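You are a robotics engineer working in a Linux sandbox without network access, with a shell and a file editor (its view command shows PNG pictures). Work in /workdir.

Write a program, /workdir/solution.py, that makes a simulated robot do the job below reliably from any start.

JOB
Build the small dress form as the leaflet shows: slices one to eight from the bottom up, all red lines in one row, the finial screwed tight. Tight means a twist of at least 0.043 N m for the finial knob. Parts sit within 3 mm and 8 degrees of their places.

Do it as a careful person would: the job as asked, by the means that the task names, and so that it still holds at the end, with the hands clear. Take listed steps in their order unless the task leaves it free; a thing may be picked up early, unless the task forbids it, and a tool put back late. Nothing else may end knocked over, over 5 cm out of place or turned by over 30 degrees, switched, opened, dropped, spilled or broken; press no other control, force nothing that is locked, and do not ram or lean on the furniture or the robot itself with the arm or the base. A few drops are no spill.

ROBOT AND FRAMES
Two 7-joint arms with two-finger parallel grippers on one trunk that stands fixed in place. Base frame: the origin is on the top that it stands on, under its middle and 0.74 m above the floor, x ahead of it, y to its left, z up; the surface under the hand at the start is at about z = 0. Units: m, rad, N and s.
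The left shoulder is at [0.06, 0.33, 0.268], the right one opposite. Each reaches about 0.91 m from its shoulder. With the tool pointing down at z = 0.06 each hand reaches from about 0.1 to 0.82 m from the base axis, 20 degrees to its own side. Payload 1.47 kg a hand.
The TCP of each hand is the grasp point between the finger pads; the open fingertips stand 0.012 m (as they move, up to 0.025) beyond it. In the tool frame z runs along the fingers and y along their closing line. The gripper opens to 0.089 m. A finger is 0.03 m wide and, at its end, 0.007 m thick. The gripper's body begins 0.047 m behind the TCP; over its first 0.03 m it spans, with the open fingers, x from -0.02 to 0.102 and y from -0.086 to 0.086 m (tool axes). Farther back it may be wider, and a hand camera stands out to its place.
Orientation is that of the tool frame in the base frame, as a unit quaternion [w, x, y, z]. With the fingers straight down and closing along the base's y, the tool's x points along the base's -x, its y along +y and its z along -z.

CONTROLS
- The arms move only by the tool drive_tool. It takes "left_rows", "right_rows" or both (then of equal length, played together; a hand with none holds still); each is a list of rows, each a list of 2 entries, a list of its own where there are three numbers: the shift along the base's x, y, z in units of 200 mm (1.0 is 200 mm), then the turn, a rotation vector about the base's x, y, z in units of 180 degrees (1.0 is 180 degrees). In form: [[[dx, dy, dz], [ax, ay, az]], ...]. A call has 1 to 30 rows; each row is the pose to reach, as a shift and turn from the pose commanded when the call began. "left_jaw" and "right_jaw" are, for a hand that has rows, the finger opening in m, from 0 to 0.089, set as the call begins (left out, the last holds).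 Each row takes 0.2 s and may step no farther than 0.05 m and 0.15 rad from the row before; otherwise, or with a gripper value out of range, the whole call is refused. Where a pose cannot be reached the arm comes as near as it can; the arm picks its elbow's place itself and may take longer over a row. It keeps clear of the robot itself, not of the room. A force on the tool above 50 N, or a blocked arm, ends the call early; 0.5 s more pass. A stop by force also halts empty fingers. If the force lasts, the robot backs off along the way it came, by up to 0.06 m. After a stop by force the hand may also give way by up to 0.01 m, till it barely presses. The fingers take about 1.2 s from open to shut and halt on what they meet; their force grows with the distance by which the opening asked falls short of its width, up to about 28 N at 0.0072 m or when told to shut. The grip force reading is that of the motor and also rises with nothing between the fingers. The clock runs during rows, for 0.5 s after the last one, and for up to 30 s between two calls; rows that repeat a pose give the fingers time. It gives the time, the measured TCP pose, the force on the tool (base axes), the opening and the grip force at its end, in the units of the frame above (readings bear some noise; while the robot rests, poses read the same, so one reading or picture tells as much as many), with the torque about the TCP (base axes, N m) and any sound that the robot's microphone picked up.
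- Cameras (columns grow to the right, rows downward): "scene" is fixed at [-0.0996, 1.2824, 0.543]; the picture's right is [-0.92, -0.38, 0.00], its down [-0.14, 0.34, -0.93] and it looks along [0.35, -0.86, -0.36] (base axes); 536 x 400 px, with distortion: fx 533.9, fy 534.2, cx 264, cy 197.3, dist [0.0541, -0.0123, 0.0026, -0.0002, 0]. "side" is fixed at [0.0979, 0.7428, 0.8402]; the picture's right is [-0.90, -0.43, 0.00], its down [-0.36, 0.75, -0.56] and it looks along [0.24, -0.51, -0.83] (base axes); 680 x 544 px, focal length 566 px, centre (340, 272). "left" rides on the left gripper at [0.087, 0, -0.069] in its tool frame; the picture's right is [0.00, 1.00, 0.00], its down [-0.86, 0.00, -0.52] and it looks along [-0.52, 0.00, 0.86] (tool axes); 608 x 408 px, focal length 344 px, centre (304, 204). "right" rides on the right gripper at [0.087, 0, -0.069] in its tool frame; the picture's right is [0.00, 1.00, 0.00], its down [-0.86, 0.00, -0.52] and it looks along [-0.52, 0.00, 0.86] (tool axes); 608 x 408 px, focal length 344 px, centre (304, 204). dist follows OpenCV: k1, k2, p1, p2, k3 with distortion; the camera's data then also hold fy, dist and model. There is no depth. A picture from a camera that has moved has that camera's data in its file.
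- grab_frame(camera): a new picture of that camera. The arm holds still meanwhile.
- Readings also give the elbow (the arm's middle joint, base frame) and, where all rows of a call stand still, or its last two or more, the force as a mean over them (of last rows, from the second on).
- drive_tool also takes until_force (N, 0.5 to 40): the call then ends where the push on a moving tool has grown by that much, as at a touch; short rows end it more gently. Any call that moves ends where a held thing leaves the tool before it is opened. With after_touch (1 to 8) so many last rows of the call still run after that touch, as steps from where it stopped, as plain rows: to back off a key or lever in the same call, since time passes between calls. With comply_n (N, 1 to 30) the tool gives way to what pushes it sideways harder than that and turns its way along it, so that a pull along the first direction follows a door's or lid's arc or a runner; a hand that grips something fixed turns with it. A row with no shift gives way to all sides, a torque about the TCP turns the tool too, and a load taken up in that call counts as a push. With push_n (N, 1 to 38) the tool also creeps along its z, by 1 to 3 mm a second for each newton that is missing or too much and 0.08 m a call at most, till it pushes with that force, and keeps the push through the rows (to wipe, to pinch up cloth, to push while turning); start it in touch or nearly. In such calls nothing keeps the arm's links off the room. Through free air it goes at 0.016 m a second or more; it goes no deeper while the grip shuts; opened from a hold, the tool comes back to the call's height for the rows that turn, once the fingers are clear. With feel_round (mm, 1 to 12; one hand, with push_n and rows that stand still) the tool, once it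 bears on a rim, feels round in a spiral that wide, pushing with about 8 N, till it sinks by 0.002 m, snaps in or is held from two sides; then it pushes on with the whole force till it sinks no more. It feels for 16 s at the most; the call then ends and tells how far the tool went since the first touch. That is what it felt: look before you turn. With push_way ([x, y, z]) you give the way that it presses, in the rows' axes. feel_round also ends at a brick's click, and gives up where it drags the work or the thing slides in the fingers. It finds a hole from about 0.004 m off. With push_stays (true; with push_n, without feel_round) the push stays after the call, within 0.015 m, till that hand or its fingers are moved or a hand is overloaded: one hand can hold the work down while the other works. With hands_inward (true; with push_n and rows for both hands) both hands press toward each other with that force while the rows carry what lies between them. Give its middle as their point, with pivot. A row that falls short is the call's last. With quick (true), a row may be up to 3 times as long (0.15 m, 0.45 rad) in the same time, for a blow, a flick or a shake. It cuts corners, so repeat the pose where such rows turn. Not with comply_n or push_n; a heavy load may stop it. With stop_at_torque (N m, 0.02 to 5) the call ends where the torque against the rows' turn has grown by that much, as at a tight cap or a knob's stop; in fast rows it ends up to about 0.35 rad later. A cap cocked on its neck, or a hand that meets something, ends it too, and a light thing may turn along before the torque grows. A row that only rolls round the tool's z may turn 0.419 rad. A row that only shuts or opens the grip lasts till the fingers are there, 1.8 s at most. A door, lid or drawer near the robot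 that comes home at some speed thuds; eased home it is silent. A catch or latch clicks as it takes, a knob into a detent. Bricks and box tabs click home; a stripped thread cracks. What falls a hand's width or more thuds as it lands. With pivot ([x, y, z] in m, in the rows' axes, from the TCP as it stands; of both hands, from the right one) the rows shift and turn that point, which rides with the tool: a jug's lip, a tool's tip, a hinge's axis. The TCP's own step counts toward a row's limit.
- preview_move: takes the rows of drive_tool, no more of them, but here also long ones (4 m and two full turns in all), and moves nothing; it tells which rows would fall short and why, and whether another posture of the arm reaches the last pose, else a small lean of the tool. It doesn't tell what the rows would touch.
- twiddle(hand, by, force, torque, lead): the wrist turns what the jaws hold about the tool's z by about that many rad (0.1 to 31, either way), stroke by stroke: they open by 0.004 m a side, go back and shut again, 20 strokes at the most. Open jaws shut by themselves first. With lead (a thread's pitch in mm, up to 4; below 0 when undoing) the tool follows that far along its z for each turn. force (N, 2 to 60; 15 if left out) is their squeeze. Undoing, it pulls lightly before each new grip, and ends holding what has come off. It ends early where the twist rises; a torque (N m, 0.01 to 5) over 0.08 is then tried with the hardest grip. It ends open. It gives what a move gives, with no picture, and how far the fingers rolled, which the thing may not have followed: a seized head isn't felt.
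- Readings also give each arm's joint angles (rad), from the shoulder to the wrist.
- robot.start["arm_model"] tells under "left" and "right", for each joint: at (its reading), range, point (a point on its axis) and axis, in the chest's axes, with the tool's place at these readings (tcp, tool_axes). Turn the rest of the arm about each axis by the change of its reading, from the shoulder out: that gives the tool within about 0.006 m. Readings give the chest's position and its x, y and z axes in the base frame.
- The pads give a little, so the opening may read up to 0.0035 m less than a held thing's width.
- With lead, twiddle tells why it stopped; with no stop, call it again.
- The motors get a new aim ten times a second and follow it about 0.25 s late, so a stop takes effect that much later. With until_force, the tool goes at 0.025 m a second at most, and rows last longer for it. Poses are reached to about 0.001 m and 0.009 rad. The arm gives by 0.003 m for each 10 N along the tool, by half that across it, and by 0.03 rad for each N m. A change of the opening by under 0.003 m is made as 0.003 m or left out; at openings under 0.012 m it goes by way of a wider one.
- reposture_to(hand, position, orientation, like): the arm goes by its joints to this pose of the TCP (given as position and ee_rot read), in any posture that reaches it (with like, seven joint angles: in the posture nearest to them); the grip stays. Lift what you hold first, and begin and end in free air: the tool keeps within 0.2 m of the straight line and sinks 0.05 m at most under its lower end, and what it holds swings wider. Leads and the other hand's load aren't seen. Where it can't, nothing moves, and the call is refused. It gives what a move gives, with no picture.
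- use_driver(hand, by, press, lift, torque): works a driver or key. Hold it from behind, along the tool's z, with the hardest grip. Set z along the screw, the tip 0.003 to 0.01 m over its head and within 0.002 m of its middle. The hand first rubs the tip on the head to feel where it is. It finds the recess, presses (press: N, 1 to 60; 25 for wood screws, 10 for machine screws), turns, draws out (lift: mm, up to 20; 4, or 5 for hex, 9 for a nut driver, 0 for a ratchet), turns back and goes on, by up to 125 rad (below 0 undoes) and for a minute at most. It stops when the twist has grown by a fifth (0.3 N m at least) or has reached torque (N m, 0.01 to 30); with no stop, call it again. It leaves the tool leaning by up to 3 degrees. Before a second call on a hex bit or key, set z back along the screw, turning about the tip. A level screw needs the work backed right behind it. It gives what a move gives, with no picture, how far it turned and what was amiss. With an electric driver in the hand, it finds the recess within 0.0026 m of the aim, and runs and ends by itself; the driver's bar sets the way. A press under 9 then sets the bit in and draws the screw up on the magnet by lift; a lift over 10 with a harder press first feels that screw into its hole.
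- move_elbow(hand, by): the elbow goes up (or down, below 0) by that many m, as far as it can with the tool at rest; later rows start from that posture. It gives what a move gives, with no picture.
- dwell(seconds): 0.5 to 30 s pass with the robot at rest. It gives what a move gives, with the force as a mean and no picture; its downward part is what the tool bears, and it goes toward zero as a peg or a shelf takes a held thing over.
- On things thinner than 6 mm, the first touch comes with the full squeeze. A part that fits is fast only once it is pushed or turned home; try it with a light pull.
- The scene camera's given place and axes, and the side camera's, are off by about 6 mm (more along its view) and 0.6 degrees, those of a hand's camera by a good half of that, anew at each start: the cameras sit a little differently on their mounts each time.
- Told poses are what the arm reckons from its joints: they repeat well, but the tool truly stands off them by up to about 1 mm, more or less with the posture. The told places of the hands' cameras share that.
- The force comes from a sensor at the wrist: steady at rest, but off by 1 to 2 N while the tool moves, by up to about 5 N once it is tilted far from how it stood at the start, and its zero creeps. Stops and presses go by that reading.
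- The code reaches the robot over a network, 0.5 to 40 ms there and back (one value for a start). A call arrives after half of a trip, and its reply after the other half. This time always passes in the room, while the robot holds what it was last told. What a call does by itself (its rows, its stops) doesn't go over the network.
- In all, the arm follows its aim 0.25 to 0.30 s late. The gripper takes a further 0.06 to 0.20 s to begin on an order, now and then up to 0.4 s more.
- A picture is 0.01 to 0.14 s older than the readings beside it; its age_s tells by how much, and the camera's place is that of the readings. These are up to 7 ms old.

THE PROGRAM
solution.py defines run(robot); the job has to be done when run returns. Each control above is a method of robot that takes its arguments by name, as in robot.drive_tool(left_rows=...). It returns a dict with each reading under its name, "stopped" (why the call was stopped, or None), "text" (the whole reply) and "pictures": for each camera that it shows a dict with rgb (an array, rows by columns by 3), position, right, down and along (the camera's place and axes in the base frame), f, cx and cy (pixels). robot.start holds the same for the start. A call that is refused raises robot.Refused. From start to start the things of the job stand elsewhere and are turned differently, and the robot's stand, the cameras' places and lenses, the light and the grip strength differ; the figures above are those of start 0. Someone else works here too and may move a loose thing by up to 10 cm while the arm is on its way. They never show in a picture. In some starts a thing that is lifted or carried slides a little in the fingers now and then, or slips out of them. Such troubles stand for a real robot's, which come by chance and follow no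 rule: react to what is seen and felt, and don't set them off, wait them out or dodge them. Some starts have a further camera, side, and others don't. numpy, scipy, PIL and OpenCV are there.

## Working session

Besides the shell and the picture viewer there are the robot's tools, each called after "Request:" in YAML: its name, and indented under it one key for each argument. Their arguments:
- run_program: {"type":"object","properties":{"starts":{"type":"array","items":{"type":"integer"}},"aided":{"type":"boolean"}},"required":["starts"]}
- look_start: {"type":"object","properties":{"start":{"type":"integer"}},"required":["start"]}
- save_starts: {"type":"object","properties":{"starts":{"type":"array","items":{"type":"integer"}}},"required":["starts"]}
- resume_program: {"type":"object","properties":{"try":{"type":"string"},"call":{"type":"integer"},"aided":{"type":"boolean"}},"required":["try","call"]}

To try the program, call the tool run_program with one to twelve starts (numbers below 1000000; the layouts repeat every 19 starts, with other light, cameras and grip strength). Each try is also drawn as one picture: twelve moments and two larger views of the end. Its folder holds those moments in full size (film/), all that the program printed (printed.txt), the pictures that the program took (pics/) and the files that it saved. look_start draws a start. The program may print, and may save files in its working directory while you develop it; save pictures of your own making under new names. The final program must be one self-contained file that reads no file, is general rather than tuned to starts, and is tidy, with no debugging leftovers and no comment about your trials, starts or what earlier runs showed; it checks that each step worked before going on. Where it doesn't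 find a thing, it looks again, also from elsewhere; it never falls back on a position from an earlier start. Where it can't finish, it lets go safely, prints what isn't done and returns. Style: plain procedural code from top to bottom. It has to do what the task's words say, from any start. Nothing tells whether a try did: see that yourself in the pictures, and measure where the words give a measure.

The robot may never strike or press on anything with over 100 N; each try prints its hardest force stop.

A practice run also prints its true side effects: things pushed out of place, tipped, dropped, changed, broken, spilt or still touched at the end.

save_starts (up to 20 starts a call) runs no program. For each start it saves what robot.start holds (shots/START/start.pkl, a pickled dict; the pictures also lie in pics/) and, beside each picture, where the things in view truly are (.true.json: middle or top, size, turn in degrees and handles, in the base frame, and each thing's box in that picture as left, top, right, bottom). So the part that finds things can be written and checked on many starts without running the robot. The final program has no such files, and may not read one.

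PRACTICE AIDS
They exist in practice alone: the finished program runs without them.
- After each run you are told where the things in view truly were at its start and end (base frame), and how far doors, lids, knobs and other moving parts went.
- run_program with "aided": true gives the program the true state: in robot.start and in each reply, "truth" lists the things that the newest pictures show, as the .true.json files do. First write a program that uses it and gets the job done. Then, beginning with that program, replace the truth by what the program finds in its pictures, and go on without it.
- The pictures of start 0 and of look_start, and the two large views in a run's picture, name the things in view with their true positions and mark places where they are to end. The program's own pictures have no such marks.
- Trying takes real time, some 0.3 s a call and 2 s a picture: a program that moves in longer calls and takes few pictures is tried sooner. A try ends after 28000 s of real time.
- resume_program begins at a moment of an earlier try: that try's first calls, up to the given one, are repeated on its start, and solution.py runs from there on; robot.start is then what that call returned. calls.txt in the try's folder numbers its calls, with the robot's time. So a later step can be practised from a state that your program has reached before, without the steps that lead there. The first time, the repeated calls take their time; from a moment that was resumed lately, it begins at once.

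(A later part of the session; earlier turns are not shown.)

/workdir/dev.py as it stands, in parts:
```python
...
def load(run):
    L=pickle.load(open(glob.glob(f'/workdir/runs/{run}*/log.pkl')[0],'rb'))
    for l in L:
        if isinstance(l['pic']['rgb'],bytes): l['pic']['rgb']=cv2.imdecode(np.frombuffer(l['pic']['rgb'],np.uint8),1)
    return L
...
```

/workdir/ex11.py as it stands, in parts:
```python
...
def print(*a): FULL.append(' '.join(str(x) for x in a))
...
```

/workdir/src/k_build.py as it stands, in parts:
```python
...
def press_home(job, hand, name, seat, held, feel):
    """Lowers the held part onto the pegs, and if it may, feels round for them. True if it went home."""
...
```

```bash
cd /workdir && cat src/j_grasp.py
```

```text
# ---------------------------------------------------------------- ways to hold a part
# A grip is (the tool's pose in the part's frame, the width held, a drawback).

LEANS = (0.3, -0.3, 0.45, -0.45, 0.6, 0.9)


def upright_grips(name, leans):
    """Keyed parts are held by their pegs, round ones by the body."""
    model = MODELS[name]
    over = model["rise"] + 0.001
    if not model["period"]:
        holds = [(0, 0.0055, yaw, off, 2 * model["radius"], 0.3 * abs(off))
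                 for yaw in np.arange(12) * np.pi / 6 for off in ((0, 0.007, -0.007) if leans == (0,) else (0,))]
    elif name in ("stem", "slice 8"):
        holds = [(0, over, yaw, 0, 0.0102 if name == "stem" else 0.008, 0) for yaw in np.arange(4) * np.pi / 2]
    else:
        holds = [(-0.00065, over, yaw, 0, 0.0316, 0) for yaw in (np.pi / 2, -np.pi / 2)]
        holds += [(-0.012, over, yaw + side, 0, 0.009, 0.011) for yaw in (-0.5, 0, 0.5) for side in (0, np.pi)]
    return [(pointing_down(x, 0, z + 0.005 * abs(np.sin(lean)), yaw, lean)
             @ shift(off + 0.01 * np.sign(lean), 0, -fingertip(width)), width, drawback + 0.01 * abs(lean))
            for x, z, yaw, off, width, drawback in holds for lean in leans]


def finger_room(name, T, tool, width, tip):
    """How far the fingers' corners, at z = tip in the tool's frame, stay above the part's lowest point."""
    corners = [[x, side * (width / 2 + 0.007), tip] for x in (-0.015, 0.015) for side in (-1, 1)]
    return apply(tool, corners)[:, 2].min() - lowest_point(name, T)


def righted(name, T, G, width):
    """How this grip can best set down a part that lay at T, at the origin: so that it stands, or else on its side."""
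    for tilt in [*np.arange(0, 0.7, 0.07), *np.arange(1.6, tilt_of(T), 0.1), tilt_of(T)]:
        pose = turn(*(tilt_of(T) - tilt) * unit(np.cross(T[:3, 2], UP))) @ T
        pose[:3, 3] = 0, 0, -(MODELS[name]["vertices"] @ pose[2, :3]).min()
        tool = pose @ G
        steep = tool[2, 2] < -0.57 and tool[2, 0] > -0.53
        if steep and finger_room(name, pose, tool, width, fingertip(width)) > 0.0005:
            break
    return pose


def tumbled_grips(name, T):
    """Grips on the body: from its underside for a slice or the plate, else from above and best so as to right it."""
    lined, grips = name in LINED, []
    core = turn(np.pi, 0, 0) if lined else shift(0, 0, 0.012 if name == "finial" else 0.008) @ turn(0, -tilt_of(T), 0)
    yaws = np.arange(4) * np.pi / 2 if lined or abs(T[2, 2]) < 0.3 else (0, np.pi)
    ways = [(0.009, 0), (0.019, 0)] if lined else [(0.011, roll) for roll in (0, 0.3, -0.3, 0.55, -0.55)]
    for yaw, lean, off, (depth, roll) in product(yaws, (0, 0.25, -0.25, 0.5, -0.45, 0.8), (0, 0.008, -0.008), ways):
        tips = turn(0, 0, roll) @ core @ pointing_down(0, 0, 0, yaw, lean) @ shift(off, 0, depth)
        x, y, z = apply(inverse(tips), MODELS[name]["vertices"]).T
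        under = np.abs(x) < 0.015
        raised = max(0.0, 0.002 - finger_room(name, T, T @ tips, np.ptp(y[under]), 0)) / max(-(T @ tips)[2, 2], 0.1)
        between = y[under & (z < -raised)]
        if raised < depth - 0.003 and len(between) > 8 and np.ptp(between) < OPEN - 0.012:
            width = np.ptp(between)
            G = tips @ shift(0, between.max() - width / 2, -fingertip(width) - raised)
            wedge = np.ptp(y[under]) - width
            left = 25 * abs(off) + abs(lean) / 2 if lined else max(tilt_of(righted(name, T, G, width)), 0.35)
            grips.append((G, width, 0.03 * left + 0.4 * raised + 3 * wedge + 0.02 * abs(roll)))
    return grips


def in_the_way(job, name, tool, width):
    """The other loose parts that the open fingers would meet on their way down to this tool pose."""
    names = []
    for other, (T, _) in whereabouts(job).items():
        x, y, z = apply(inverse(tool) @ T, MODELS[other]["vertices"]).T
        if other != name and np.any((np.abs(x) < 0.016) & (np.abs(y) < width / 2 + 0.014) & (z < fingertip(width))):
            names.append(other)
    return names


def crowding(view, name, T, G, width):
    """How much stands where the fingers would come down beside the part."""
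    x, y = np.meshgrid(np.arange(-0.018, 0.0181, 0.002), width / 2 + np.arange(0.001, 0.017, 0.002))
    prints = np.vstack([np.column_stack([x.ravel(), side * y.ravel(), np.full(x.size, 0.022)]) for side in (1, -1)])
    slope = roughness(covered_by(view, name, T), apply(T @ G, prints))
    return np.maximum(np.nan_to_num(slope, nan=0.03) - 0.025, 0).mean()


def seat_turns(name):
    """The turns about the form's axis with which a part may be brought to its seat."""
    return [turn(0, 0, yaw) for yaw in np.arange(0, 6.2, MODELS[name]["period"] or np.pi / 6)]


def seat_stroke(name, seat, held):
    """The tool's poses for setting a part on: beside and above the seat, on it, and any rolls needed there."""
    tool = seat @ inverse(held)
    aside = apply(held, MODELS[name]["body"])[:, 0].max() + 0.012
    rolled = [seat @ turn(0, 0, -roll) @ inverse(held) for roll in (0.8, 1.6) if name == "neck block"]
    return [shift(0, 0, 0.05) @ tool @ shift(-max(aside, 0.03), 0, 0), tool, *rolled]


def tried(job, hand, tools):
    """For each tool pose, a drawback that grows each time that this hand has tried it at this step of the job."""
    earlier = [tool for who, tool in job["tried grips"] if who == hand]
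    return sum(0.02 * (np.abs(tools - tool).max((1, 2)) < 0.1) for tool in earlier)


def choose_grip(job, hand, name, leans, to_seat):
    """The hand's best grip on a part as (tool in the part's frame, width, posture above it), or None."""
    T, view = whereabouts(job)[name]
    grips = tumbled_grips(name, T) if is_tumbled(name, T) else upright_grips(name, leans)
    if not grips:
        return None
    options, widths, drawbacks = (np.array(column) for column in zip(*grips))
    tools = T @ options
    Q, gaps = postures(job, hand, np.stack([tools @ shift(0, 0, -0.07), tools], 1), "table")
    if to_seat:
        served = options if MODELS[name]["period"] else options[:1]
        strokes = [seat_stroke(name, seat_of(job, name) @ spin, inverse(G))
                   for G in served for spin in seat_turns(name)]
        gaps = np.minimum(gaps, postures(job, hand, strokes, "form")[1].reshape(len(served), -1).max(1))
    if is_tumbled(name, T) or not MODELS[name]["period"]:
        drawbacks = drawbacks + [1.5 * crowding(view, name, T, G, width)
                                 + 0.03 * len(in_the_way(job, name, T @ G, width)) for G, width, _ in grips]
    merit = np.minimum(gaps, 0.015) - drawbacks - 0.0005 * np.abs(Q[:, 6]) - tried(job, hand, tools)
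    best = first_reachable(job, hand, Q, merit, gaps > 0)
    return None if best is None else (options[best], widths[best], Q[best])


def plan_grip(job, name):
    """The hand and grip for a part, and whether that grip also serves to set it on the form."""
    T = whereabouts(job)[name][0]
    kinds = [(LEANS, False)] if is_tumbled(name, T) else [((0,), True), ((0,), False), (LEANS, False)]
    ways = [(hand, *kind) for kind in kinds for hand in hands_near(job, T[1, 3])]
    earlier = [way for where, way in job["tried ways"] if np.linalg.norm(where - T[:3, 3]) < 0.05]
    for hand, leans, to_seat in sorted(ways, key=lambda way: earlier.count(way) // 2):
        park(job, other_hand(hand))
        grip = choose_grip(job, hand, name, leans, to_seat)
        if grip is not None:
            job["tried ways"].append((T[:3, 3], (hand, leans, to_seat)))
            return hand, grip, to_seat
    return None, None, False


# ---------------------------------------------------------------- taking a part and putting it down

def back_off(job, hand, distance=0.06):
    return glide(job, hand, tool_pose(job, hand) @ shift(0, 0, -distance), 0.015)


def holding(job, hand, width):
    return abs(jaw_of(job, hand) - width) < 0.003


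def is_loaded(job, hand):
    return job["shut"][hand] and jaw_of(job, hand) > 0.004


def let_go(job, hand):
    set_jaw(job, hand, jaw_of(job, hand) + 0.012)
    back_off(job, hand)


def grasp(job, hand, name, T, G, width, posture):
    """Measures a part from close by and shuts the fingers on it. Gives its pose in the tool's frame, or None."""
    set_jaw(job, hand, width + 0.012)
    job["tried grips"].append((hand, T @ G))
    if not travel(job, hand, T @ G @ shift(0, 0, -0.07), posture):
        return None
    forget(job, name)
    views, flat = [look(job, hand)], tilt_of(T) < 0.2 and T[2, 3] < 0.012
    T = measure(views, name, T, 0.012, 0.01 if flat else 0.05)
    if not (likeness(views[0], name, T) if flat else edge_score(views[0], name, T) > 0.38):
        back_off(job, hand, 0.03)
        return None
    glide(job, hand, settled(name, T) @ G @ shift(0, 0, -0.03), 0.012, until_force=6)
    views.append(look(job, hand))
    T = measure(views, name, T, 0.003, 0.05)
    if edge_score(views[1], name, T) > 0.35:
        T = settled(name, T)
        if not glide(job, hand, T @ G, 0.005, until_force=6) and is_tumbled(name, T):    # a finger is on a tray's rim
            back_off(job, hand, 0.002)
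        if np.linalg.norm((T @ G - tool_pose(job, hand))[:3, 3]) < (0.0115 if is_tumbled(name, T) else 0.0025):
            set_jaw(job, hand, 0)
            if holding(job, hand, width):
                return inverse(tool_pose(job, hand)) @ T
            set_jaw(job, hand, width + 0.012)
    back_off(job, hand)
    return None


def lower(job, hand, goal, force):
    """Sinks slowly to just under goal, or till the tool meets something. Gives the height left above goal."""
    rows = rows_to(job, hand, shift(0, 0, -0.003) @ goal, 0.001)
    across, spin = rows[-1]
    early = np.minimum(1, np.arange(1, len(rows) + 1) / 3)
    rows = [([*across[:2] * part, move[2]], spin * part) for (move, _), part in zip(rows, early)]
    drive(job, hand, rows, until_force=force)
    return (tool_pose(job, hand) - goal)[2, 3]


def free_spots(job, hand, name):
    """A few bare places, well within the hand's reach, that have room for the part; the best first."""
    room, step = job["room"], 0.0025
    grid = np.stack(np.mgrid[0.05:0.6:step, room["middle"] - 0.55:room["middle"] + 0.45:step, 0.004:0.005], 3)[:, :, 0]
    spots = grid.reshape(-1, 3)
    away = cdist(spots[:, :2], [job["arm"][hand]["point"][0, :2], job["arm"][other_hand(hand)]["point"][0, :2],
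                                (0.05, 0), job["form"][:2, 3], whereabouts(job)[name][0][:2, 3]])
    aside = spots[:, 1] - room["middle"]
    handy = np.all(away[:, :4] > [0.22, 0.22, 0.16, 0.15], axis=1) & (away[:, 0] < 0.55)
    handy &= (aside < 0.37) & (aside > -0.48) & (spots[:, 0] < room["leaflet"] + 0.08)
    handy &= (spots[:, 0] < room["leaflet"] - 0.05) | (np.abs(aside) > 0.33)
    park(job, other_hand(hand))
    for wanted in (handy & (away[:, 4] < 0.28), handy):
        for view in views_over(job, hand, spots[wanted][::97], 0.33):
            bare = (roughness(view, grid) < 0.04).astype(np.uint8)
            space = cv2.distanceTransform(bare, cv2.DIST_L2, 5).ravel() * step
            space *= wanted & (np.linalg.norm(spots - camera_of(view)[:3, 3], axis=1) < 0.4)
            fit = np.flatnonzero(space > max(MODELS[name]["radius"] + 0.007, 0.035))
            fit = fit[np.argsort(0.1 * np.abs(away[fit, 0] - 0.36) - np.minimum(space[fit], 0.06))]
            if len(fit):
                return list(spots[fit[::len(fit) // 5 + 1], :2])
    return []


def can_be_righted(job, hand, name, poses):
    """For poses of a part on its side that differ only in their bearing, whether the hand reaches its best grip."""
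    lying = [settled(name, T) for T in poses]
    G = min(tumbled_grips(name, lying[0]), key=lambda grip: grip[2])[0]
    return postures(job, hand, [[T @ G @ shift(0, 0, -0.07), T @ G] for T in lying], "table")[1] > 0.005


def put_down(job, hand, name, held, T, places):
    """Sets the held part down as upright as it can: at one of these places, or else back at T, where it lay.

    Gives the part's pose, or None.
    """
    pose = righted(name, T, inverse(held), jaw_of(job, hand))
    for (x, y), room in [(place, 0.005) for place in places] + [(T[:2, 3], -0.003)]:
        poses = level_poses([(x, y, 0)], np.arange(12) * np.pi / 6) @ pose
        tools = poses @ inverse(held)
        strokes = np.stack([shift(0, 0, 0.06) @ tools, tools, tools @ shift(0, 0, -0.06)], 1)
        Q, gaps = postures(job, hand, strokes, "table")
        merit = np.minimum(gaps, 0.03) - 0.001 * np.abs(Q - joints(job, hand)).max(1)
        if name not in LINED and 1 < tilt_of(pose) < 2:
            merit += 0.03 * can_be_righted(job, hand, name, poses)
        best = first_reachable(job, hand, Q, merit, gaps > room)
        if best is not None and travel(job, hand, strokes[best, 0], Q[best]):
            glide(job, hand, shift(0, 0, 0.016) @ tools[best], 0.012, until_force=6)
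            if is_loaded(job, hand):
                lower(job, hand, tools[best], 4)
            if is_loaded(job, hand):
                let_go(job, hand)
                return shift(0, 0, TRAY / 2) @ poses[best]
        if not is_loaded(job, hand):
            break
    return None


def unload(job, hand):
    """If the hand still holds something, lowers it straight down till it touches and lets go."""
    if is_loaded(job, hand):
        tool = tool_pose(job, hand)
        glide(job, hand, shift(0, 0, 0.02 - tool[2, 3]) @ tool, 0.01, until_force=4)
        set_jaw(job, hand, jaw_of(job, hand) + 0.012)
        glide(job, hand, shift(0, 0, 0.06) @ tool_pose(job, hand), 0.015)


def plan_meeting(job, giver, name, held):
    """Where the other hand can take an upturned part by its pegs: (its pose, giver's posture, grip), or None."""
    taker = other_hand(giver)
    grips = [grip for grip in upright_grips(name, (0,)) if grip[2] == 0]
    toward = np.pi / 2 * (1 if taker == "left" else -1)
    low, high = [0.2, -0.15, 0.16, toward - 1, 1, 0], [0.42, 0.15, 0.38, toward + 1, 1.8, 6.3]
    poses = np.array([upright(x, y, z, bearing) @ turn(0, slope, 0) @ turn(0, 0, spin)
                      for x, y, z, bearing, slope, spin in job["chance"].uniform(low, high, (200, 6))])
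    poses = poses[np.linalg.norm((poses - job["form"])[:, :2, 3], axis=1) > 0.14]
    gives = np.stack([poses @ inverse(held), poses @ inverse(held) @ shift(0, 0, -0.06)], 1)
    Q, gaps = level_postures(job, giver, gives, "table")
    merit = np.minimum(gaps, 0.025) - 0.001 * np.abs(Q - joints(job, giver)).sum(1)
    for k in np.argsort(-merit)[:min(40, np.sum(gaps > 0.01))]:
        met = supposing(job, giver, Q[k])
        tools = np.array([poses[k] @ G for G, _, _ in grips])
        P, room = level_postures(met, taker, np.stack([tools @ shift(0, 0, -0.07), tools], 1), "hand")
        best = first_reachable(met, taker, P, room, room > 0.008)
        if best is not None and gaps[k] > 0.01 and route(job, giver, joints(job, giver), Q[k]):
            return poses[k], Q[k], (*grips[best][:2], P[best])
    return None


def hand_over(job, giver, name, held):
    """Passes an upturned part to the other hand. Gives the hand that then holds it, and its pose in that hand."""
    for _ in range(3):
        plan = plan_meeting(job, giver, name, held) if is_loaded(job, giver) else None
        if plan and travel(job, giver, plan[0] @ inverse(held), plan[1]) and is_loaded(job, giver):
            taken = grasp(job, other_hand(giver), name, tool_pose(job, giver) @ held, *plan[2])
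            if taken is not None:
                let_go(job, giver)
                park(job, giver)
                return other_hand(giver), taken
            park(job, other_hand(giver))
    return giver, held
```

```bash
cd /workdir && cat src/k_build.py src/l_screw.py src/m_run.py
```

```text
# ---------------------------------------------------------------- setting a part on the form

def pose_in_hand(view, name, held):
    """The held part's pose in the tool's frame as this view shows it, or None if it isn't there."""
    T = search(view, name, view["tool"] @ held, 0.005, np.radians([0, -4, 4, -8, 8, -12, 12]) if name in LINED else [0])
    T, _ = refine([view], name, T, [0.003, 0.003, 0.002, 0.03, 0.03, 0.1 if name in LINED else 1e-5])
    return inverse(view["tool"]) @ T if edge_score(view, name, T) > 0.4 else None


def askew(job, name, T):
    """How far a part's red line is turned from the foot's."""
    return wrap(yaw_of(T) - yaw_of(job["form"])) if name in LINED else 0.0


def aim_on_top(job, view, name):
    """The pose at which the part is to go on, measured from the form's top; None if the top isn't there."""
    top = job["top"]
    T = measure([view], top, seat_of(job, top), 0.01)
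    if edge_score(view, top, T) < 0.36:
        return None
    off = (T - seat_of(job, top))[:2, 3]
    if np.linalg.norm(off) > 0.004:
        job["form"] = shift(*off, 0) @ job["form"]
    return upright(*T[:2, 3], SEATS[name], yaw_of(job["form"]) + askew(job, top, T))


def has_caught(job, hand, held):
    """Whether the held finial's thread has caught: the neck block then rises with it, a little way on its peg."""
    pressed, views = tool_pose(job, hand), []
    for height in (0.001, 0.0055):
        glide(job, hand, shift(0, 0, height) @ pressed, 0.002)
        views.append(look(job, hand))
    glide(job, hand, shift(0, 0, 0.001) @ pressed, 0.001, until_force=5)
    first = covered_by(views[0], "finial", views[0]["tool"] @ held)
    line = outline(first, MODELS["neck block"], search(first, "neck block", seat_of(job, "neck block"), 0.007))
    steps = np.array([(0, row) for row in range(-10, 4)])
    before, after = (outline_scores(view, line, steps).argmax() for view in views)
    return before - after < 3


def press_home(job, hand, name, seat, held, feel):
    """Lowers the held part onto the pegs, and if it may, feels round for them. True if it went home."""
    goal = seat @ inverse(held)
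    if name == "finial":
        return lower(job, hand, goal, 5) < 0.0058 or has_caught(job, hand, held)
    if name == "neck block":    # nothing shows how its square socket is turned, so it is tried in small steps
        for roll in np.arange(0.0, 1.6, 0.075):
            goal = seat @ turn(0, 0, -roll) @ inverse(held)
            if roll:
                glide(job, hand, shift(0, 0, 0.003) @ tool_pose(job, hand))
                glide(job, hand, shift(0, 0, 0.0105) @ goal, 0.001)
            if lower(job, hand, goal, 5) < 0.002 or jaw_of(job, hand) < 0.004:
                return True
        return False
    if lower(job, hand, goal, 7) > 0.0025 and feel and jaw_of(job, hand) > 0.004:
        drive(job, hand, [(np.zeros(3), np.zeros(3))] * 3, push_n=8, feel_round=3)
    return (tool_pose(job, hand) - goal)[2, 3] < 0.0025


def square_up(job, hand, name, held):
    """Brings the seated part, within the joints' play, to the form's axis and red line, so that errors don't add up."""
    glide(job, hand, shift(0, 0, 0.0018) @ tool_pose(job, hand))    # takes the pressure off
    if MODELS[name]["period"]:
        held = pose_in_hand(look(job, hand), name, held)
    if held is not None:
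        T = tool_pose(job, hand) @ held
        off = (job["form"] - T)[:2, 3]
        off = unit(off) * np.clip(np.linalg.norm(off) - 0.0003, 0, 0.002)
        back = np.clip(-askew(job, name, T), -0.2, 0.2)
        if np.linalg.norm(off) > 0.0003 or abs(back) > 0.02:
            glide(job, hand, shift(*off, 0) @ T @ turn(0, 0, back) @ inverse(held), 0.0005)


def set_on(job, hand, name, held, width):
    """Brings the held part to the form and seats it. True if it went home; the hand then still holds it."""
    for attempt in range(4):
        spins = seat_turns(name)
        strokes = [seat_stroke(name, seat_of(job, name) @ spin, held) for spin in spins]
        Q, gaps = postures(job, hand, strokes, "form")
        best = np.argmax(np.minimum(gaps, 0.02) - 0.001 * np.abs(Q - joints(job, hand)).max(1))
        if gaps[best] < -0.003 or not travel(job, hand, strokes[best][0], Q[best]) or not holding(job, hand, width):
            return False
        view = look(job, hand)
        held = pose_in_hand(view, name, held)
        if held is None:
            return False
        seat = aim_on_top(job, covered_by(view, name, view["tool"] @ held), name)
        if seat is None:
            back_off(job, hand, 0.04)
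            if not find_form(job):
                return False
            park(job, other_hand(hand))
            continue
        seat = seat @ spins[best]
        for height, stride in ((0.024, 0.015), (0.013, 0.006)):
            if holding(job, hand, width):
                glide(job, hand, shift(0, 0, height) @ seat @ inverse(held), stride)
        again = pose_in_hand(look(job, hand), name, held)
        if again is not None and np.abs(apply(again - held, MODELS[name]["vertices"])[:, :2]).max() > 0.0012:
            held = again
        for _ in range(2):
            hover = shift(0, 0, 0.013) @ seat @ inverse(held)
            if np.linalg.norm((hover - tool_pose(job, hand))[:2, 3]) > 0.0004:
                glide(job, hand, hover, 0.003)
        if holding(job, hand, width) and press_home(job, hand, name, seat, held, attempt > 0):
            if holding(job, hand, width) and name != "finial":
                square_up(job, hand, name, held)
            return holding(job, hand, width)
        back_off(job, hand, 0.04)
        if not holding(job, hand, width):
            return False
    return False


def sits_right(job, name, T):
    x, y, z = (T - seat_of(job, name))[:3, 3]
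    return np.hypot(x, y) < 0.005 and abs(askew(job, name, T)) < 0.14 and tilt_of(T) < 0.1 \
        and -0.005 < z < (0.007 if name == "finial" else 0.0035)


def is_seated(job, view, name):
    """Whether the view shows the part on its seat."""
    T = measure([view], name, seat_of(job, name), 0.006)
    return edge_score(view, name, T) > 0.36 and sits_right(job, name, T)


def move_part(job, name, hand, grip, to_seat):
    """Takes a part to its seat, or else to a free spot where it stands better. Gives where it was last known to be."""
    T = whereabouts(job)[name][0]
    upturned = name in LINED and is_tumbled(name, T)
    places = [] if to_seat else free_spots(job, other_hand(hand) if upturned else hand, name)
    park(job, other_hand(hand))
    held = grasp(job, hand, name, T, *grip)
    if held is None:
        return T
    back_off(job, hand)
    if upturned:
        hand, held = hand_over(job, hand, name, held)
    if to_seat and holding(job, hand, grip[1]) and set_on(job, hand, name, held, grip[1]):
        let_go(job, hand)
        if is_seated(job, look(job, hand), name):
            job["top"] = name
    elif is_loaded(job, hand):
        T = put_down(job, hand, name, held, T, places)
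        if T is not None and tilt_of(T) < 0.01:
            remember(job, name, T, look(job, hand))
    unload(job, hand)
    last = tool_pose(job, hand) @ held
    if job["shut"][hand]:
        print(f"The {hand} hand has lost hold of: {name}")
        back_off(job, hand, 0.03)    # the fingers must not open between the part's pegs
        set_jaw(job, hand, 0.02)
    return last


def make_room(job, name, tool, width):
    """Sets aside a neighbour that keeps the fingers from a part. True if there was one to take."""
    for other in in_the_way(job, name, tool, width):
        hand, grip, _ = plan_grip(job, other)
        if hand is not None:
            move_part(job, other, hand, grip, False)
            return True
    return False


def add_part(job, name):
    """Finds a part and sets it on the form, trying again where something goes wrong. True if it is on."""
    last = None
    for _ in range(14):
        if name not in whereabouts(job) and not find_part(job, name, last):
            return False
        last = whereabouts(job)[name][0]
        if sits_right(job, name, last):
            job["top"] = name
        else:
            hand, grip, to_seat = plan_grip(job, name)
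            if hand is None or make_room(job, name, last @ grip[0], grip[1]):
                forget(job, name)
            else:
                last = move_part(job, name, hand, grip, to_seat)
        if job["top"] == name:
            forget(job, name)
            return True
    return False


# ---------------------------------------------------------------- screwing the finial tight

def side_grips():
    """Level grips on the chest, each (the tool's pose in the form's frame, the width held, a drawback)."""
    holds = [(-0.0048, 0.166, yaw, 0, 0.0547, 0) for yaw in (0, np.pi)]
    holds += [(0, 0.15, yaw, rise, 0.073, 0.005) for yaw in (np.pi / 2, -np.pi / 2) for rise in (0, 0.2)]
    return [(pointing_down(0, y, z, yaw + skew, rise - np.pi / 2) @ shift(0, 0, -0.006),
             width, drawback + 0.06 * abs(skew))
            for y, z, yaw, rise, width, drawback in holds for skew in (0, 0.2, -0.2)]


def plan_screwing(job, hand):
    """The hand's grip on the finial as (tool pose, posture above it), or None."""
    G = pointing_down(0, 0, 0.004 + fingertip(2 * MODELS["finial"]["radius"]), 0)
    tools = [seat_of(job, "finial") @ spin @ G for spin in seat_turns("finial")]
    strokes = [[shift(0, 0, 0.06) @ tool, *(tool @ turn(0, 0, 1.05 * k) for k in range(4))] for tool in tools]
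    Q, gaps = postures(job, hand, strokes, "form")
    best = first_reachable(job, hand, Q, np.minimum(gaps, 0.02) - 0.002 * np.abs(np.abs(Q[:, 6]) - np.pi / 2), gaps > 0)
    return None if best is None else (tools[best], Q[best])


def plan_steadying(job):
    """The best grip on the chest that leaves the finial to the other hand: (hand, grip, width, posture), or None."""
    options, widths, drawbacks = (np.array(column) for column in zip(*side_grips()))
    tools, plans = job["form"] @ options, []
    for hand in HANDS:
        Q, gaps = level_postures(job, hand, np.stack([tools @ shift(0, 0, -0.085), tools], 1), "form")
        effort = 0.001 * np.abs(Q - joints(job, hand)).sum(1)
        merit = np.minimum(gaps, 0.025) - drawbacks - effort - tried(job, hand, tools)
        plans += [(merit[k], hand, k, Q[k]) for k in np.flatnonzero(gaps > 0.003)]
    for _, hand, k, Q in sorted(plans, key=lambda plan: -plan[0]):
        (gripping,), _ = solve_joints(job["arm"][hand], tools[k:k + 1], Q[None])
        if plan_screwing(supposing(job, hand, gripping), other_hand(hand)) and route(job, hand, joints(job, hand), Q):
            return hand, options[k], widths[k], Q
    return None


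def measure_torso(job, hand):
    """The pose of the pile of slices as a level hand sees it, or None if it isn't there."""
    view = look(job, hand)
    T, _ = refine([view], "torso", job["form"], [0.004, 0.004, 0.0005, 0.001, 0.001, 0.02], (20, 8, 6, 5, 4, 3, 2, 2))
    return T if edge_score(view, "torso", T) > 0.3 else None


def steady(job, hand, G, width, posture):
    """Takes the form by its chest. True if the hand holds it."""
    set_jaw(job, hand, OPEN)
    job["tried grips"].append((hand, job["form"] @ G))
    if not travel(job, hand, job["form"] @ G @ shift(0, 0, -0.085), posture):
        return False
    T = measure_torso(job, hand)
    if T is None:
        return False
    if glide(job, hand, shift(*(T - job["form"])[:2, 3], 0) @ job["form"] @ G, 0.008, until_force=5):
        set_jaw(job, hand, 0)
        if holding(job, hand, width):
            return True
    release_form(job, hand)
    return False


def release_form(job, hand):
    set_jaw(job, hand, OPEN)
    back_off(job, hand, 0.085)


def measure_finial(job, view):
    """The finial's pose, turned as the top slice is, from a view from above; or None if it isn't there."""
    shoulder = search(view, "slice 8", seat_of(job, "slice 8"), 0.008, np.radians([0, -5, 5, -10, 10]))
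    shoulder, _ = refine([view], "slice 8", shoulder, [0.003, 0.003, 0.0005, 0.002, 0.002, 0.1])
    seat = shoulder @ shift(0, 0, SEATS["finial"] - SEATS["slice 8"])
    fits = [refine([view], "finial", seat @ shift(0, 0, up), [0.0007, 0.0007, 0.003, 0.002, 0.002, 1e-5])[0]
            for up in (0, 0.003, 0.006)]
    score, T = best_of((edge_score(view, "finial", T), T) for T in fits)
    return T if score > 0.4 else None


def screw_down(job, hand):
    """Turns the finial till the twist has risen to what is asked. True if it has."""
    width = 2 * MODELS["finial"]["radius"]
    set_jaw(job, hand, width + 0.012)
    plan = plan_screwing(job, hand)
    if plan is None or not travel(job, hand, shift(0, 0, 0.06) @ plan[0], plan[1]):
        return False
    T = measure_finial(job, look(job, hand))
    if T is None:
        return False
    tight, grip = False, shift(*(T - seat_of(job, "finial"))[:2, 3], 0) @ plan[0]
    for _ in range(14):    # the fingers creep up the round knob, so they are set anew for each turn
        if not glide(job, hand, grip, 0.008, until_force=5):
            break
        reply = call(job, "twiddle", hand=hand, by=2 * np.pi, force=15, torque=TWIST, lead=1.0)
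        tight = "rose to the torque" in reply["text"]
        if tight or reply["stopped"]:
            break
    if tight:    # the screwing has dragged the neck block to one end of its play: bring it back to the middle
        set_jaw(job, hand, 0)
        glide(job, hand, tool_pose(job, hand) @ turn(0, 0, -0.1))
    set_jaw(job, hand, width + 0.012)
    back_off(job, hand)
    return tight


def centre_form(job, holder):
    """The steadying hand brings the top back to the foot's middle and red line. True if the finial is down there."""
    form, width = job["form"], jaw_of(job, holder)
    for attempts_left in (3, 2, 1, 0):
        set_jaw(job, holder, width + 0.008)    # the form leans a little while it is held
        T = measure_finial(job, look(job, other_hand(holder)))
        if T is None:
            return False
        off, skew = (form - T)[:2, 3], askew(job, "slice 8", T)
        if not attempts_left or np.linalg.norm(off) > 0.006 or (np.linalg.norm(off) < 0.001 and abs(skew) < 0.04):
            break
        set_jaw(job, holder, 0)
        back = shift(*off, 0) @ form @ turn(0, 0, np.clip(-0.5 * skew, -0.04, 0.04))
        glide(job, holder, back @ inverse(form) @ tool_pose(job, holder), 0.001)
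    return sits_right(job, "finial", T) and T[2, 3] < SEATS["finial"] + 0.0037


def tighten(job):
    """One hand steadies the form while the other screws the finial down. True if it is tight."""
    for attempt in range(4):
        if attempt and not find_form(job):
            return False
        for hand in HANDS:
            park(job, hand)
        plan = plan_steadying(job)
        if plan and steady(job, *plan):
            holder = plan[0]
            tight = screw_down(job, other_hand(holder)) and centre_form(job, holder)
            park(job, other_hand(holder))
            release_form(job, holder)
            if tight:
                return measure_torso(job, holder) is not None
    return False


# ---------------------------------------------------------------- the job

def build(job):
    """Does the job's steps in their order. Gives what isn't done, or None."""
    if not get_ready(job):
        return "the foot wasn't found or didn't stay in place, so nothing is built"
    for name in loose_parts(job):
        if not add_part(job, name):
            return "these parts are not on the form: " + ", ".join(loose_parts(job))
        job.update({"tried grips": [], "tried ways": []})
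    return None if tighten(job) else "the finial isn't known to be tight"


def run(robot):
    job = new_job(robot)
    try:
        undone = build(job)
    except robot.Refused as refusal:
        undone = f"the work stopped with the {job['top']} on top, as a move was refused ({refusal})"
    for hand in HANDS:
        unload(job, hand)
    for hand in HANDS:
        park(job, hand)
    print("Not done: " + undone if undone else "The dress form is built and its finial is tight.")
```

```bash
cd /workdir && cat > seq.py <<'E'
import sys,glob,json,os,numpy as np
run=sys.argv[1]; a=int(sys.argv[2]) if len(sys.argv)>2 else 0; b=int(sys.argv[3]) if len(sys.argv)>3 else 9999
fs=sorted([f for f in glob.glob(f'runs/{run}/pics/*.json') if '/000_' not in f],key=lambda f:int(os.path.basename(f).split('_')[0]))
t0=0;k=0;line=''
for l in open(f'runs/{run}/calls.txt'):
    n,t,_,c=l.split()[:4]; n=int(n); t=float(t); d=t-t0; t0=t
    if c=='grab_frame':
        f=fs[k]; k+=1; p=json.load(open(f))['position']
        if a<=n<=b: print(line,'| #%d %s (%.2f %.2f %.3f)'%(n,os.path.basename(f)[:-5].replace('_right','R').replace('_left','L'),*p))
        line=''
    else: line+=' %s%.1f'%(c[0],d)
print(line)
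E
python3 seq.py 048_start164 58 365
```

```text
 r3.5 r3.8 r1.5 | #61 075R (0.03 -0.06 0.248)
 r2.0 r2.4 r2.1 | #65 080L (0.30 0.31 0.286)
 r2.4 | #67 082L (0.45 0.20 0.286)
 r2.1 | #69 084L (0.28 0.40 0.236)
 r2.4 | #71 087L (0.24 0.09 0.285)
 r2.8 d1.3 r2.3 | #75 092R (0.22 -0.04 0.192)
 d2.1 | #77 094R (0.22 -0.02 0.153)
 d1.8 d1.2 d1.6 r1.7 | #82 100R (0.41 0.12 0.192)
 d1.2 d1.0 | #85 103R (0.43 0.13 0.154)
 d0.8 d2.2 d1.1 r0.9 | #90 109R (0.41 0.12 0.192)
 d1.2 d0.9 | #93 112R (0.43 0.13 0.157)
 d4.0 d0.7 | #96 116R (0.43 0.13 0.144)
 d0.7 d1.2 d1.6 | #100 120R (0.43 0.13 0.203)
 r2.6 d1.3 r2.5 | #104 125L (0.36 0.27 0.183)
 d2.2 | #106 127L (0.36 0.27 0.142)
 d2.0 d1.3 d1.6 r2.6 | #111 133L (0.37 0.06 0.202)
 d1.5 d0.9 | #114 137L (0.38 0.02 0.165)
 d0.8 d0.7 d4.0 d0.7 | #119 142L (0.38 0.02 0.153)
 d0.8 d1.1 d1.6 | #123 147L (0.38 0.02 0.214)
 r2.8 d2.0 r1.6 | #127 151R (0.36 -0.08 0.188)
 d2.1 | #129 154R (0.36 -0.07 0.150)
 d2.0 d1.4 d1.5 r2.7 r1.9 | #135 161R (0.37 0.06 0.221)
 d2.2 d1.0 | #138 164R (0.38 0.02 0.184)
 d3.9 d0.7 | #141 167R (0.38 0.02 0.171)
 d0.9 d1.1 d1.4 | #145 172R (0.38 0.02 0.231)
 r3.3 d1.5 r2.1 | #149 176L (0.53 0.39 0.189)
 d2.2 | #151 179L (0.53 0.39 0.148)
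 d2.6 d1.6 d1.5 r1.7 | #156 184L (0.36 0.06 0.239)
 d1.4 d1.0 | #159 187L (0.38 0.02 0.201)
 d3.8 d0.8 | #162 191L (0.38 0.02 0.188)
 d1.0 d1.2 d1.6 | #166 195L (0.38 0.02 0.248)
 r2.1 d0.8 r2.2 | #170 199R (0.53 -0.16 0.188)
 d2.9 | #172 202R (0.53 -0.16 0.149)
 d2.0 d1.1 d1.4 r2.9 r1.3 | #178 208R (0.37 0.06 0.258)
 d1.5 d0.9 | #181 211R (0.38 0.02 0.219)
 d3.8 d0.7 | #184 215R (0.38 0.02 0.207)
 d1.0 d1.1 d1.4 | #188 219R (0.38 0.02 0.266)
 r3.3 d0.8 r3.0 | #192 223L (0.40 0.33 0.189)
 d2.2 | #194 226L (0.40 0.33 0.149)
 d2.1 d1.3 d1.4 r1.6 r2.3 | #200 232L (0.37 0.05 0.275)
 d1.2 d1.0 | #203 235L (0.38 0.02 0.236)
 d0.8 d4.0 d0.8 | #207 240L (0.38 0.02 0.224)
 d1.0 d1.2 d1.3 | #211 244L (0.38 0.02 0.281)
 r2.1 d0.8 r2.3 | #215 248R (0.40 -0.29 0.189)
 d2.2 | #217 250R (0.40 -0.29 0.149)
 d1.8 d1.4 d1.5 r2.4 r1.2 | #223 257R (0.37 0.05 0.294)
 d2.0 d1.0 | #226 260R (0.38 0.02 0.256)
 d3.8 d0.8 | #229 263R (0.38 0.02 0.244)
 d1.1 d1.1 d1.6 | #233 268R (0.38 0.02 0.302)
 r3.3 d0.7 r1.6 | #237 272L (0.36 0.38 0.188)
 d2.2 | #239 274L (0.36 0.38 0.148)
 d2.0 d1.4 d1.3 r2.1 r1.8 | #245 281L (0.37 0.05 0.311)
 d1.3 d0.9 | #248 284L (0.38 0.02 0.273)
 d0.8 d4.0 d0.7 | #252 288L (0.38 0.02 0.259)
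 d1.2 d1.3 | #255 291L (0.38 0.02 0.319)
 r2.2 d0.8 r2.4 | #259 296R (0.53 -0.05 0.187)
 d2.9 | #261 298R (0.53 -0.05 0.150)
 d2.1 d1.3 d1.6 r1.4 r2.7 | #267 304R (0.37 0.06 0.330)
 d1.2 d1.0 | #270 307R (0.38 0.02 0.292)
 d0.8 d0.8 d3.8 d0.7 | #275 313R (0.38 0.02 0.279)
 d1.2 d1.2 d1.3 | #279 317R (0.38 0.02 0.337)
 r3.2 d1.5 r1.3 | #283 321L (0.44 0.41 0.188)
 d2.2 | #285 323L (0.44 0.41 0.149)
 d2.0 d1.4 d1.3 r1.3 r1.7 | #291 330L (0.37 0.06 0.347)
 d1.3 d0.9 | #294 333L (0.38 0.02 0.309)
 d3.8 d0.8 | #297 336L (0.38 0.02 0.296)
 d0.8 d1.2 d1.3 | #301 340L (0.38 0.02 0.356)
 d2.0 r1.5 r2.0 | #305 344L (0.49 0.38 0.174)
 d2.1 | #307 347L (0.49 0.38 0.135)
 d1.8 d1.3 d1.6 r2.5 r1.2 | #313 353L (0.39 0.15 0.350)
 d2.0 d1.2 | #316 356L (0.41 0.17 0.315)
 d3.0 d0.8 d0.9 d2.4 d0.8 d0.9 d2.3 d0.8 d0.9 d3.2 d0.8 d0.9 d1.0 d1.5 | #331 372L (0.42 0.16 0.361)
 r2.8 d1.8 r2.3 | #335 376R (0.44 -0.18 0.171)
 d2.2 | #337 378R (0.44 -0.18 0.130)
 d1.8 d1.3 d1.4 r1.4 r2.1 | #343 385R (0.34 0.15 0.368)
 d2.0 d0.9 | #346 388R (0.33 0.18 0.332)
 d0.9 d0.8 d3.0 d1.0 d1.3 | #352 394R (0.33 0.18 0.384)
 r2.0 r1.5 d2.1 r2.4 | #357 400R (0.40 -0.06 0.098)
 d4.1 d2.1 d1.3 r2.1 r2.2 | #363 406L (0.41 0.17 0.376)
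 r2.4
```

```bash
cd /workdir && python3 seq.py 048_start173 56 999 | cut -c1-150; echo; python3 seq.py 048_start164 0 60;python3 seq.py 048_start164 364 999
```

```text
 r2.3 r1.1 | #57 068R (0.23 -0.14 0.272)
 r1.8 r2.5 | #60 072R (0.47 0.08 0.270)
 r3.6 | #62 075R (0.16 -0.04 0.226)
 r3.0 | #64 077R (0.35 -0.14 0.279)
 r3.0 r1.6 | #67 081L (0.43 0.38 0.279)
 r3.4 | #69 083L (0.21 0.63 0.282)
 r2.7 d1.4 r2.3 | #73 088R (0.18 0.14 0.193)
 d2.2 | #75 091R (0.18 0.14 0.155)
 d2.0 d1.4 d1.3 r1.8 | #80 097R (0.43 0.24 0.193)
 d1.2 d1.0 | #83 100R (0.45 0.25 0.155)
 d4.2 d0.7 | #86 104R (0.45 0.25 0.144)
 d1.1 d1.4 | #89 107R (0.45 0.25 0.204)
 r2.2 d1.4 r2.1 | #93 112L (0.36 0.37 0.182)
 d2.2 | #95 114L (0.36 0.38 0.143)
 d2.0 d1.4 d1.5 r3.9 | #100 120L (0.34 0.18 0.203)
 d1.4 d1.0 | #103 124L (0.30 0.16 0.166)
 d0.8 d0.7 d4.0 d0.7 | #108 130L (0.30 0.16 0.155)
 d1.3 d1.1 d1.6 | #112 134L (0.30 0.16 0.215)
 r2.5 d1.2 r2.1 | #116 139R (0.44 0.06 0.188)
 d2.2 | #118 141R (0.44 0.05 0.149)
 d2.0 d1.4 d1.3 r5.0 r1.3 | #124 148R (0.34 0.18 0.222)
 d1.4 d1.0 | #127 152R (0.30 0.16 0.184)
 d1.0 d0.8 d3.8 d0.7 | #132 157R (0.30 0.16 0.172)
 d1.2 d1.4 | #135 161R (0.30 0.16 0.231)
 r3.8 d0.8 r1.3 | #139 165L (0.53 0.49 0.188)
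 d2.2 | #141 167L (0.53 0.49 0.148)
 d1.8 d1.1 d1.6 r2.8 | #146 173L (0.34 0.18 0.239)
 d1.4 d1.0 | #149 176L (0.30 0.16 0.203)
 d4.2 d0.8 | #152 180L (0.30 0.16 0.190)
 d1.0 d0.9 d1.4 | #156 184L (0.30 0.16 0.250)
 r2.6 d0.8 r1.7 | #160 188R (0.44 -0.01 0.189)
 d2.2 | #162 191R (0.44 -0.01 0.150)
 d1.8 d1.4 d1.3 r1.7 | #167 196R (0.42 0.23 0.258)
 d1.5 d0.9 | #170 199R (0.45 0.25 0.220)
 d0.8 d0.7 d3.8 d0.7 | #175 205R (0.45 0.25 0.207)
 d1.0 d1.1 d1.4 | #179 209R (0.45 0.25 0.266)
 r2.1 d0.9 r1.4 | #183 213L (0.44 0.37 0.188)
 d2.2 | #185 215L (0.44 0.37 0.149)
 d2.1 d1.4 d1.5 r1.8 r2.2 | #191 222L (0.33 0.18 0.274)
 d1.2 d1.0 | #194 225L (0.30 0.16 0.236)
 d4.0 d0.7 | #197 229L (0.30 0.16 0.223)
 d1.0 d1.6 d1.4 | #201 233L (0.30 0.16 0.281)
 r2.7 d0.8 r2.0 | #205 237R (0.34 0.05 0.188)
 d2.1 | #207 239R (0.34 0.05 0.150)
 d2.1 d1.3 d1.4 r1.6 r1.1 | #213 246R (0.42 0.23 0.294)
 d1.5 d0.9 | #216 249R (0.46 0.25 0.255)
 d0.8 d0.7 d4.0 d0.7 | #221 255R (0.46 0.25 0.243)
 d1.0 d1.1 d1.4 | #225 259R (0.45 0.25 0.301)
 r2.0 r1.1 r2.1 | #229 263L (0.33 0.58 0.329)
 d0.8 r1.3 | #232 266L (0.26 0.52 0.155)
 d2.3 | #234 268L (0.25 0.51 0.115)
 d1.8 d1.3 d1.4 r2.4 d2.3 d2.9 d1.9 d1.4 | #243 278L (0.51 0.40 0.151)
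 d0.8 r1.1 | #246 282L (0.47 0.40 0.185)
 d2.0 | #248 284L (0.47 0.40 0.149)
 d2.0 d1.3 d1.6 r2.0 r1.2 | #254 290L (0.41 0.23 0.311)
 d1.5 d0.9 | #257 293L (0.45 0.25 0.274)
 d0.8 d0.8 d3.0 d1.1 r0.9 | #263 300L (0.42 0.23 0.310)
 d1.5 d0.9 | #266 303L (0.45 0.25 0.275)
 d0.9 d0.7 d3.8 d0.7 | #271 308L (0.45 0.25 0.262)
 d1.6 d1.1 d1.4 | #275 312L (0.45 0.25 0.321)
 r2.6 d0.8 r2.6 | #279 317R (0.53 0.05 0.190)
 d3.0 | #281 319R (0.53 0.05 0.148)
 d1.8 d1.4 d1.6 r2.1 r3.3 | #287 325R (0.33 0.18 0.330)
 d1.3 d1.0 | #290 329R (0.30 0.17 0.292)
 d4.0 d0.8 | #293 332R (0.30 0.17 0.279)
 d1.4 d1.2 d1.5 | #297 336R (0.30 0.16 0.338)
 r3.9 r1.2 d1.1 r1.4 | #302 341L (0.43 0.52 0.187)
 d2.1 | #304 343L (0.43 0.52 0.149)
 d2.1 d1.3 d1.4 r1.6 r1.6 | #310 350L (0.42 0.23 0.346)
 d1.5 d1.0 | #313 353L (0.46 0.25 0.307)
 d0.8 d0.7 d4.0 d0.8 | #318 358L (0.46 0.25 0.296)
 d1.6 d1.1 d1.4 | #322 362L (0.46 0.25 0.353)
 d2.0 r1.8 r1.2 | #326 367L (0.55 0.40 0.175)
 d2.2 | #328 369L (0.55 0.40 0.136)
 d2.0 d1.4 d1.5 r1.9 r1.2 | #334 375L (0.41 0.16 0.352)
 d1.2 d1.0 | #337 378L (0.42 0.13 0.315)
 d2.8 d0.8 d0.9 d2.1 d0.8 d0.7 d2.1 d0.8 d0.7 d2.1 d0.8 d0.7 d2.2 d0.8 d0.8 d2.1 d0.8 d0.7 d2.2 d0.7 d0.8 d2.4 d0.8 d0.9 d3.7 d0.7 d1.6 d1.2 d1.3 | #3
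 r2.2 d1.8 r1.4 | #371 414R (0.40 -0.13 0.173)
 d2.1 | #373 416R (0.40 -0.13 0.137)
 d2.0 d1.1 d1.6 r2.0 r1.2 | #379 423R (0.41 0.26 0.369)
 d1.7 d0.9 | #382 426R (0.42 0.28 0.331)
 d3.1 d1.2 d1.3 | #386 430R (0.42 0.28 0.382)
 r1.7 r2.6 r1.7 d2.0 r2.1 | #392 436L (0.30 0.35 0.079)
 d4.1 d2.1 d0.7 r3.3 r1.7 | #398 443R (0.30 0.25 0.377)
 d3.0 t19.1 d4.0 t38.3 d2.5 t36.8 d3.9 t19.8 d4.2 t36.7 d3.9 t19.8 d4.0 t22.0 d1.3 d0.8 d1.1 d1.6 d0.9 | #418 468R (0.47 0.20 0.376)
 d1.9 d1.0 d0.9 | #422 472R (0.47 0.20 0.376)
 d1.8 d1.0 d0.9 | #426 476R (0.47 0.20 0.376)
 r2.1 r2.2 r1.1 d1.3 d1.8 | #432 482L (0.30 0.35 0.079)
 r2.2 r1.0

 d1.8 d1.7 r3.1 r1.3 | #5 006R (0.25 0.05 0.378)
 r3.1 r2.8 | #8 010L (0.27 0.10 0.178)
 r1.9 | #10 012L (0.30 0.03 0.159)
 r1.8 | #12 014L (0.36 0.01 0.279)
 r1.7 | #14 017L (0.42 0.05 0.148)
 r1.5 | #16 019L (0.44 0.09 0.180)
 r1.8 | #18 021L (0.42 0.15 0.279)
 r1.7 | #20 024L (0.36 0.19 0.159)
 r2.1 | #22 026L (0.30 0.17 0.238)
 r4.5 r3.5 | #25 030R (0.36 0.02 0.280)
 r1.7 | #27 033R (0.42 0.05 0.150)
 r1.4 | #29 035R (0.44 0.09 0.180)
 r1.7 | #31 037R (0.42 0.16 0.280)
 r1.7 | #33 040R (0.36 0.19 0.159)
 r1.8 | #35 042R (0.30 0.17 0.240)
 r1.9 | #37 044R (0.26 0.10 0.179)
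 r1.9 r2.0 | #40 048R (0.30 0.04 0.160)
 r3.0 r1.8 | #43 052R (0.32 -0.12 0.285)
 r2.9 | #45 054R (0.06 -0.05 0.286)
 r1.9 | #47 057R (0.33 -0.19 0.289)
 r2.8 | #49 059R (0.26 -0.01 0.276)
 r2.2 | #51 062R (0.12 0.13 0.277)
 r2.1 | #53 064R (0.26 -0.16 0.271)
 r2.8 | #55 067R (0.52 0.13 0.274)
 r2.8 | #57 069R (0.26 -0.20 0.281)
 r2.4
 d3.0 t20.1 d5.7 t37.7 d4.7 t20.2 d5.1 t36.9 d4.8 t19.6 d5.1 t37.1 d4.7 t13.2 d1.3 d0.8 d1.2 d1.3 d1.2 | #383 431L (0.43 0.13 0.375)
 d1.7 d1.0 d1.2 | #387 435L (0.43 0.13 0.375)
 d1.7 d1.0 d1.1 | #391 439L (0.43 0.13 0.375)
 r2.7 d1.0 d1.7 | #395 444R (0.41 -0.06 0.097)
 r2.4
```

```bash
cd /workdir && for n in $(seq 163 174); do echo -n "$n: "; python3 seq.py 048_start$n 56 999 | grep -E "d1\.[0-2] r(0\.[789]|1\.0) \|" | cut -c1-90 | tr '\n' ';'; echo; done; for r in runs/04[137]_start*; do n=$(grep -c "press_home.*False" $r/full.txt); s=$(grep -c -i "50 N\|above 50\|too high\|blocked" $r/full.txt); [ "$n$s" != "00" ] && echo $r $n $s; done; grep -h "  ! " runs/04[1379]_start*/full.txt | sed -E 's/[0-9.]+/N/g' | sort | uniq -c | sort -rn | cut -c1-220 | head -30
```

```text
163:  d0.8 d0.7 d2.7 d1.1 r0.9 | #161 188R (0.38 0.09 0.220); d3.1 d1.1 r0.8 | #217 249R (0.38 0.10 0.256);
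164:  d0.8 d2.2 d1.1 r0.9 | #90 109R (0.41 0.12 0.192);
165: 
166: 
167: 
168: 
169:  d1.0 d0.8 d2.4 d1.2 r0.9 | #87 105R (0.32 0.22 0.192);
170:  d0.8 d0.8 d2.8 d1.2 r0.9 | #169 199R (0.30 -0.02 0.222); d0.8 d3.0 d1.1 r0.9 | #199 232L (0.30 -0.02 0.238);
171: 
172:  d0.8 d0.7 d1.9 d1.1 r0.9 | #100 120R (0.29 -0.04 0.192);
173:  d0.8 d0.8 d3.0 d1.1 r0.9 | #263 300L (0.42 0.23 0.310);
174: 
runs/041_start132 1 0
runs/041_start133 3 0
runs/041_start136 0 1
runs/041_start137 1 0
runs/043_start139 4 0
runs/043_start140 1 0
runs/043_start144 3 0
runs/043_start147 3 0
runs/043_start149 1 0
runs/043_start150 1 0
runs/047_start151 2 0
runs/047_start152 1 0
runs/047_start157 1 0
    403    ! N tN drive_tool stopped in row N (left hand): the force on the tool changed by as much as was asked
    402    ! N tN drive_tool head pan, tilt: [N, N]
    211    ! N tN twiddle fingers rolled: N|strokes: N
    199    ! N tN reposture_to head pan, tilt: [N, N]
     93    ! N tN drive_tool stopped in row N (right hand): the force on the tool changed by as much as was asked
     42    ! N tN drive_tool left hand out of reach, approached as far as the arm can: row N (row N: joint N, N at its end (N is at the shoulder); short by N m and N rad)
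     35    ! N tN twiddle fingers rolled: N|strokes: N|stopped: the twist at the wrist rose to the torque asked for
     19    ! N tN drive_tool right hand out of reach, approached as far as the arm can: row N (row N: the arm would meet the robot's body; short by N m and N rad)
     19    ! N tN drive_tool head pan, tilt: [N, N]|stopped in row N (left hand): the force on the tool changed by as much as was asked
     17    ! N tN drive_tool hardest press of base, trunk or arm so far: N N
     12    ! N tN twiddle head pan, tilt: [N, N]|fingers rolled: N|strokes: N
     10    ! N tN drive_tool head pan, tilt: [N, N]|stopped in row N (right hand): the force on the tool changed by as much as was asked
      8    ! N tN drive_tool right hand out of reach, approached as far as the arm can: row N (row N: joint N at its end (N is at the shoulder); short by N m and N rad)
      6    ! N tN twiddle hardest press of base, trunk or arm so far: N N|fingers rolled: N|strokes: N
      6    ! N tN drive_tool right hand out of reach, approached as far as the arm can: row N (row N: the arm would meet the robot's body; short by N m and N rad)|head pan, tilt: [N, N]
      6    ! N tN drive_tool left hand out of reach, approached as far as the arm can: row N (row N: joint N, N, N at its end (N is at the shoulder); short by N m and N rad)
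      6    ! N tN drive_tool left hand out of reach, approached as far as the arm can: row N (row N: joint N at its end (N is at the shoulder); short by N m and N rad)
      4    ! N tN drive_tool the left wrist leant on something, up to N N|hardest press of base, trunk or arm so far: N N
      3    ! N tN reposture_to the left wrist leant on something, up to N N|hardest press of base, trunk or arm so far: N N|stops so far: N|stopped (left hand): the arm was blocked (hand on something outside); the comman
      3    ! N tN reposture_to heard: thud|stopped (right hand): the held thing left the tool; the commanded pose is now the measured one
      3    ! N tN reposture_to heard: thud|stopped (left hand): the held thing left the tool; the commanded pose is now the measured one
      3    ! N tN reposture_to hardest press of base, trunk or arm so far: N N
      3    ! N tN drive_tool stopped in row N (right hand): the held thing left the tool; the commanded pose is now the measured one
      3    ! N tN drive_tool stopped in row N (left hand): the held thing left the tool; the commanded pose is now the measured one
      3    ! N tN drive_tool right hand out of reach, approached as far as the arm can: row N (row N: the arm would meet the other arm; short by N m and N rad)|head pan, tilt: [N, N]
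      3    ! N tN drive_tool left hand out of reach, approached as far as the arm can: row N (row N: joint N, N at its end (N is at the shoulder); short by N m and N rad)|hardest press of base, trunk or arm so far: N N
      2    ! N tN twiddle head pan, tilt: [N, N]|fingers rolled: N|strokes: N|stopped: the twist at the wrist rose to the torque asked for
      2    ! N tN reposture_to the left wrist leant on something, up to N N|stops so far: N|stopped (left hand): the arm was blocked; the commanded pose is now the measured one
      2    ! N tN reposture_to stopped (right hand): the held thing left the tool; the commanded pose is now the measured one
      1    ! refused reposture_to it found no way there; nothing moved
```

```bash
cd /workdir && cat > solution.py <<'E'
def run(robot):
    print([l for l in robot.start["text"].splitlines() if any(w in l for w in ("stop", "hardest", "leant", "heard"))])
E
```

```text
(no output)
```

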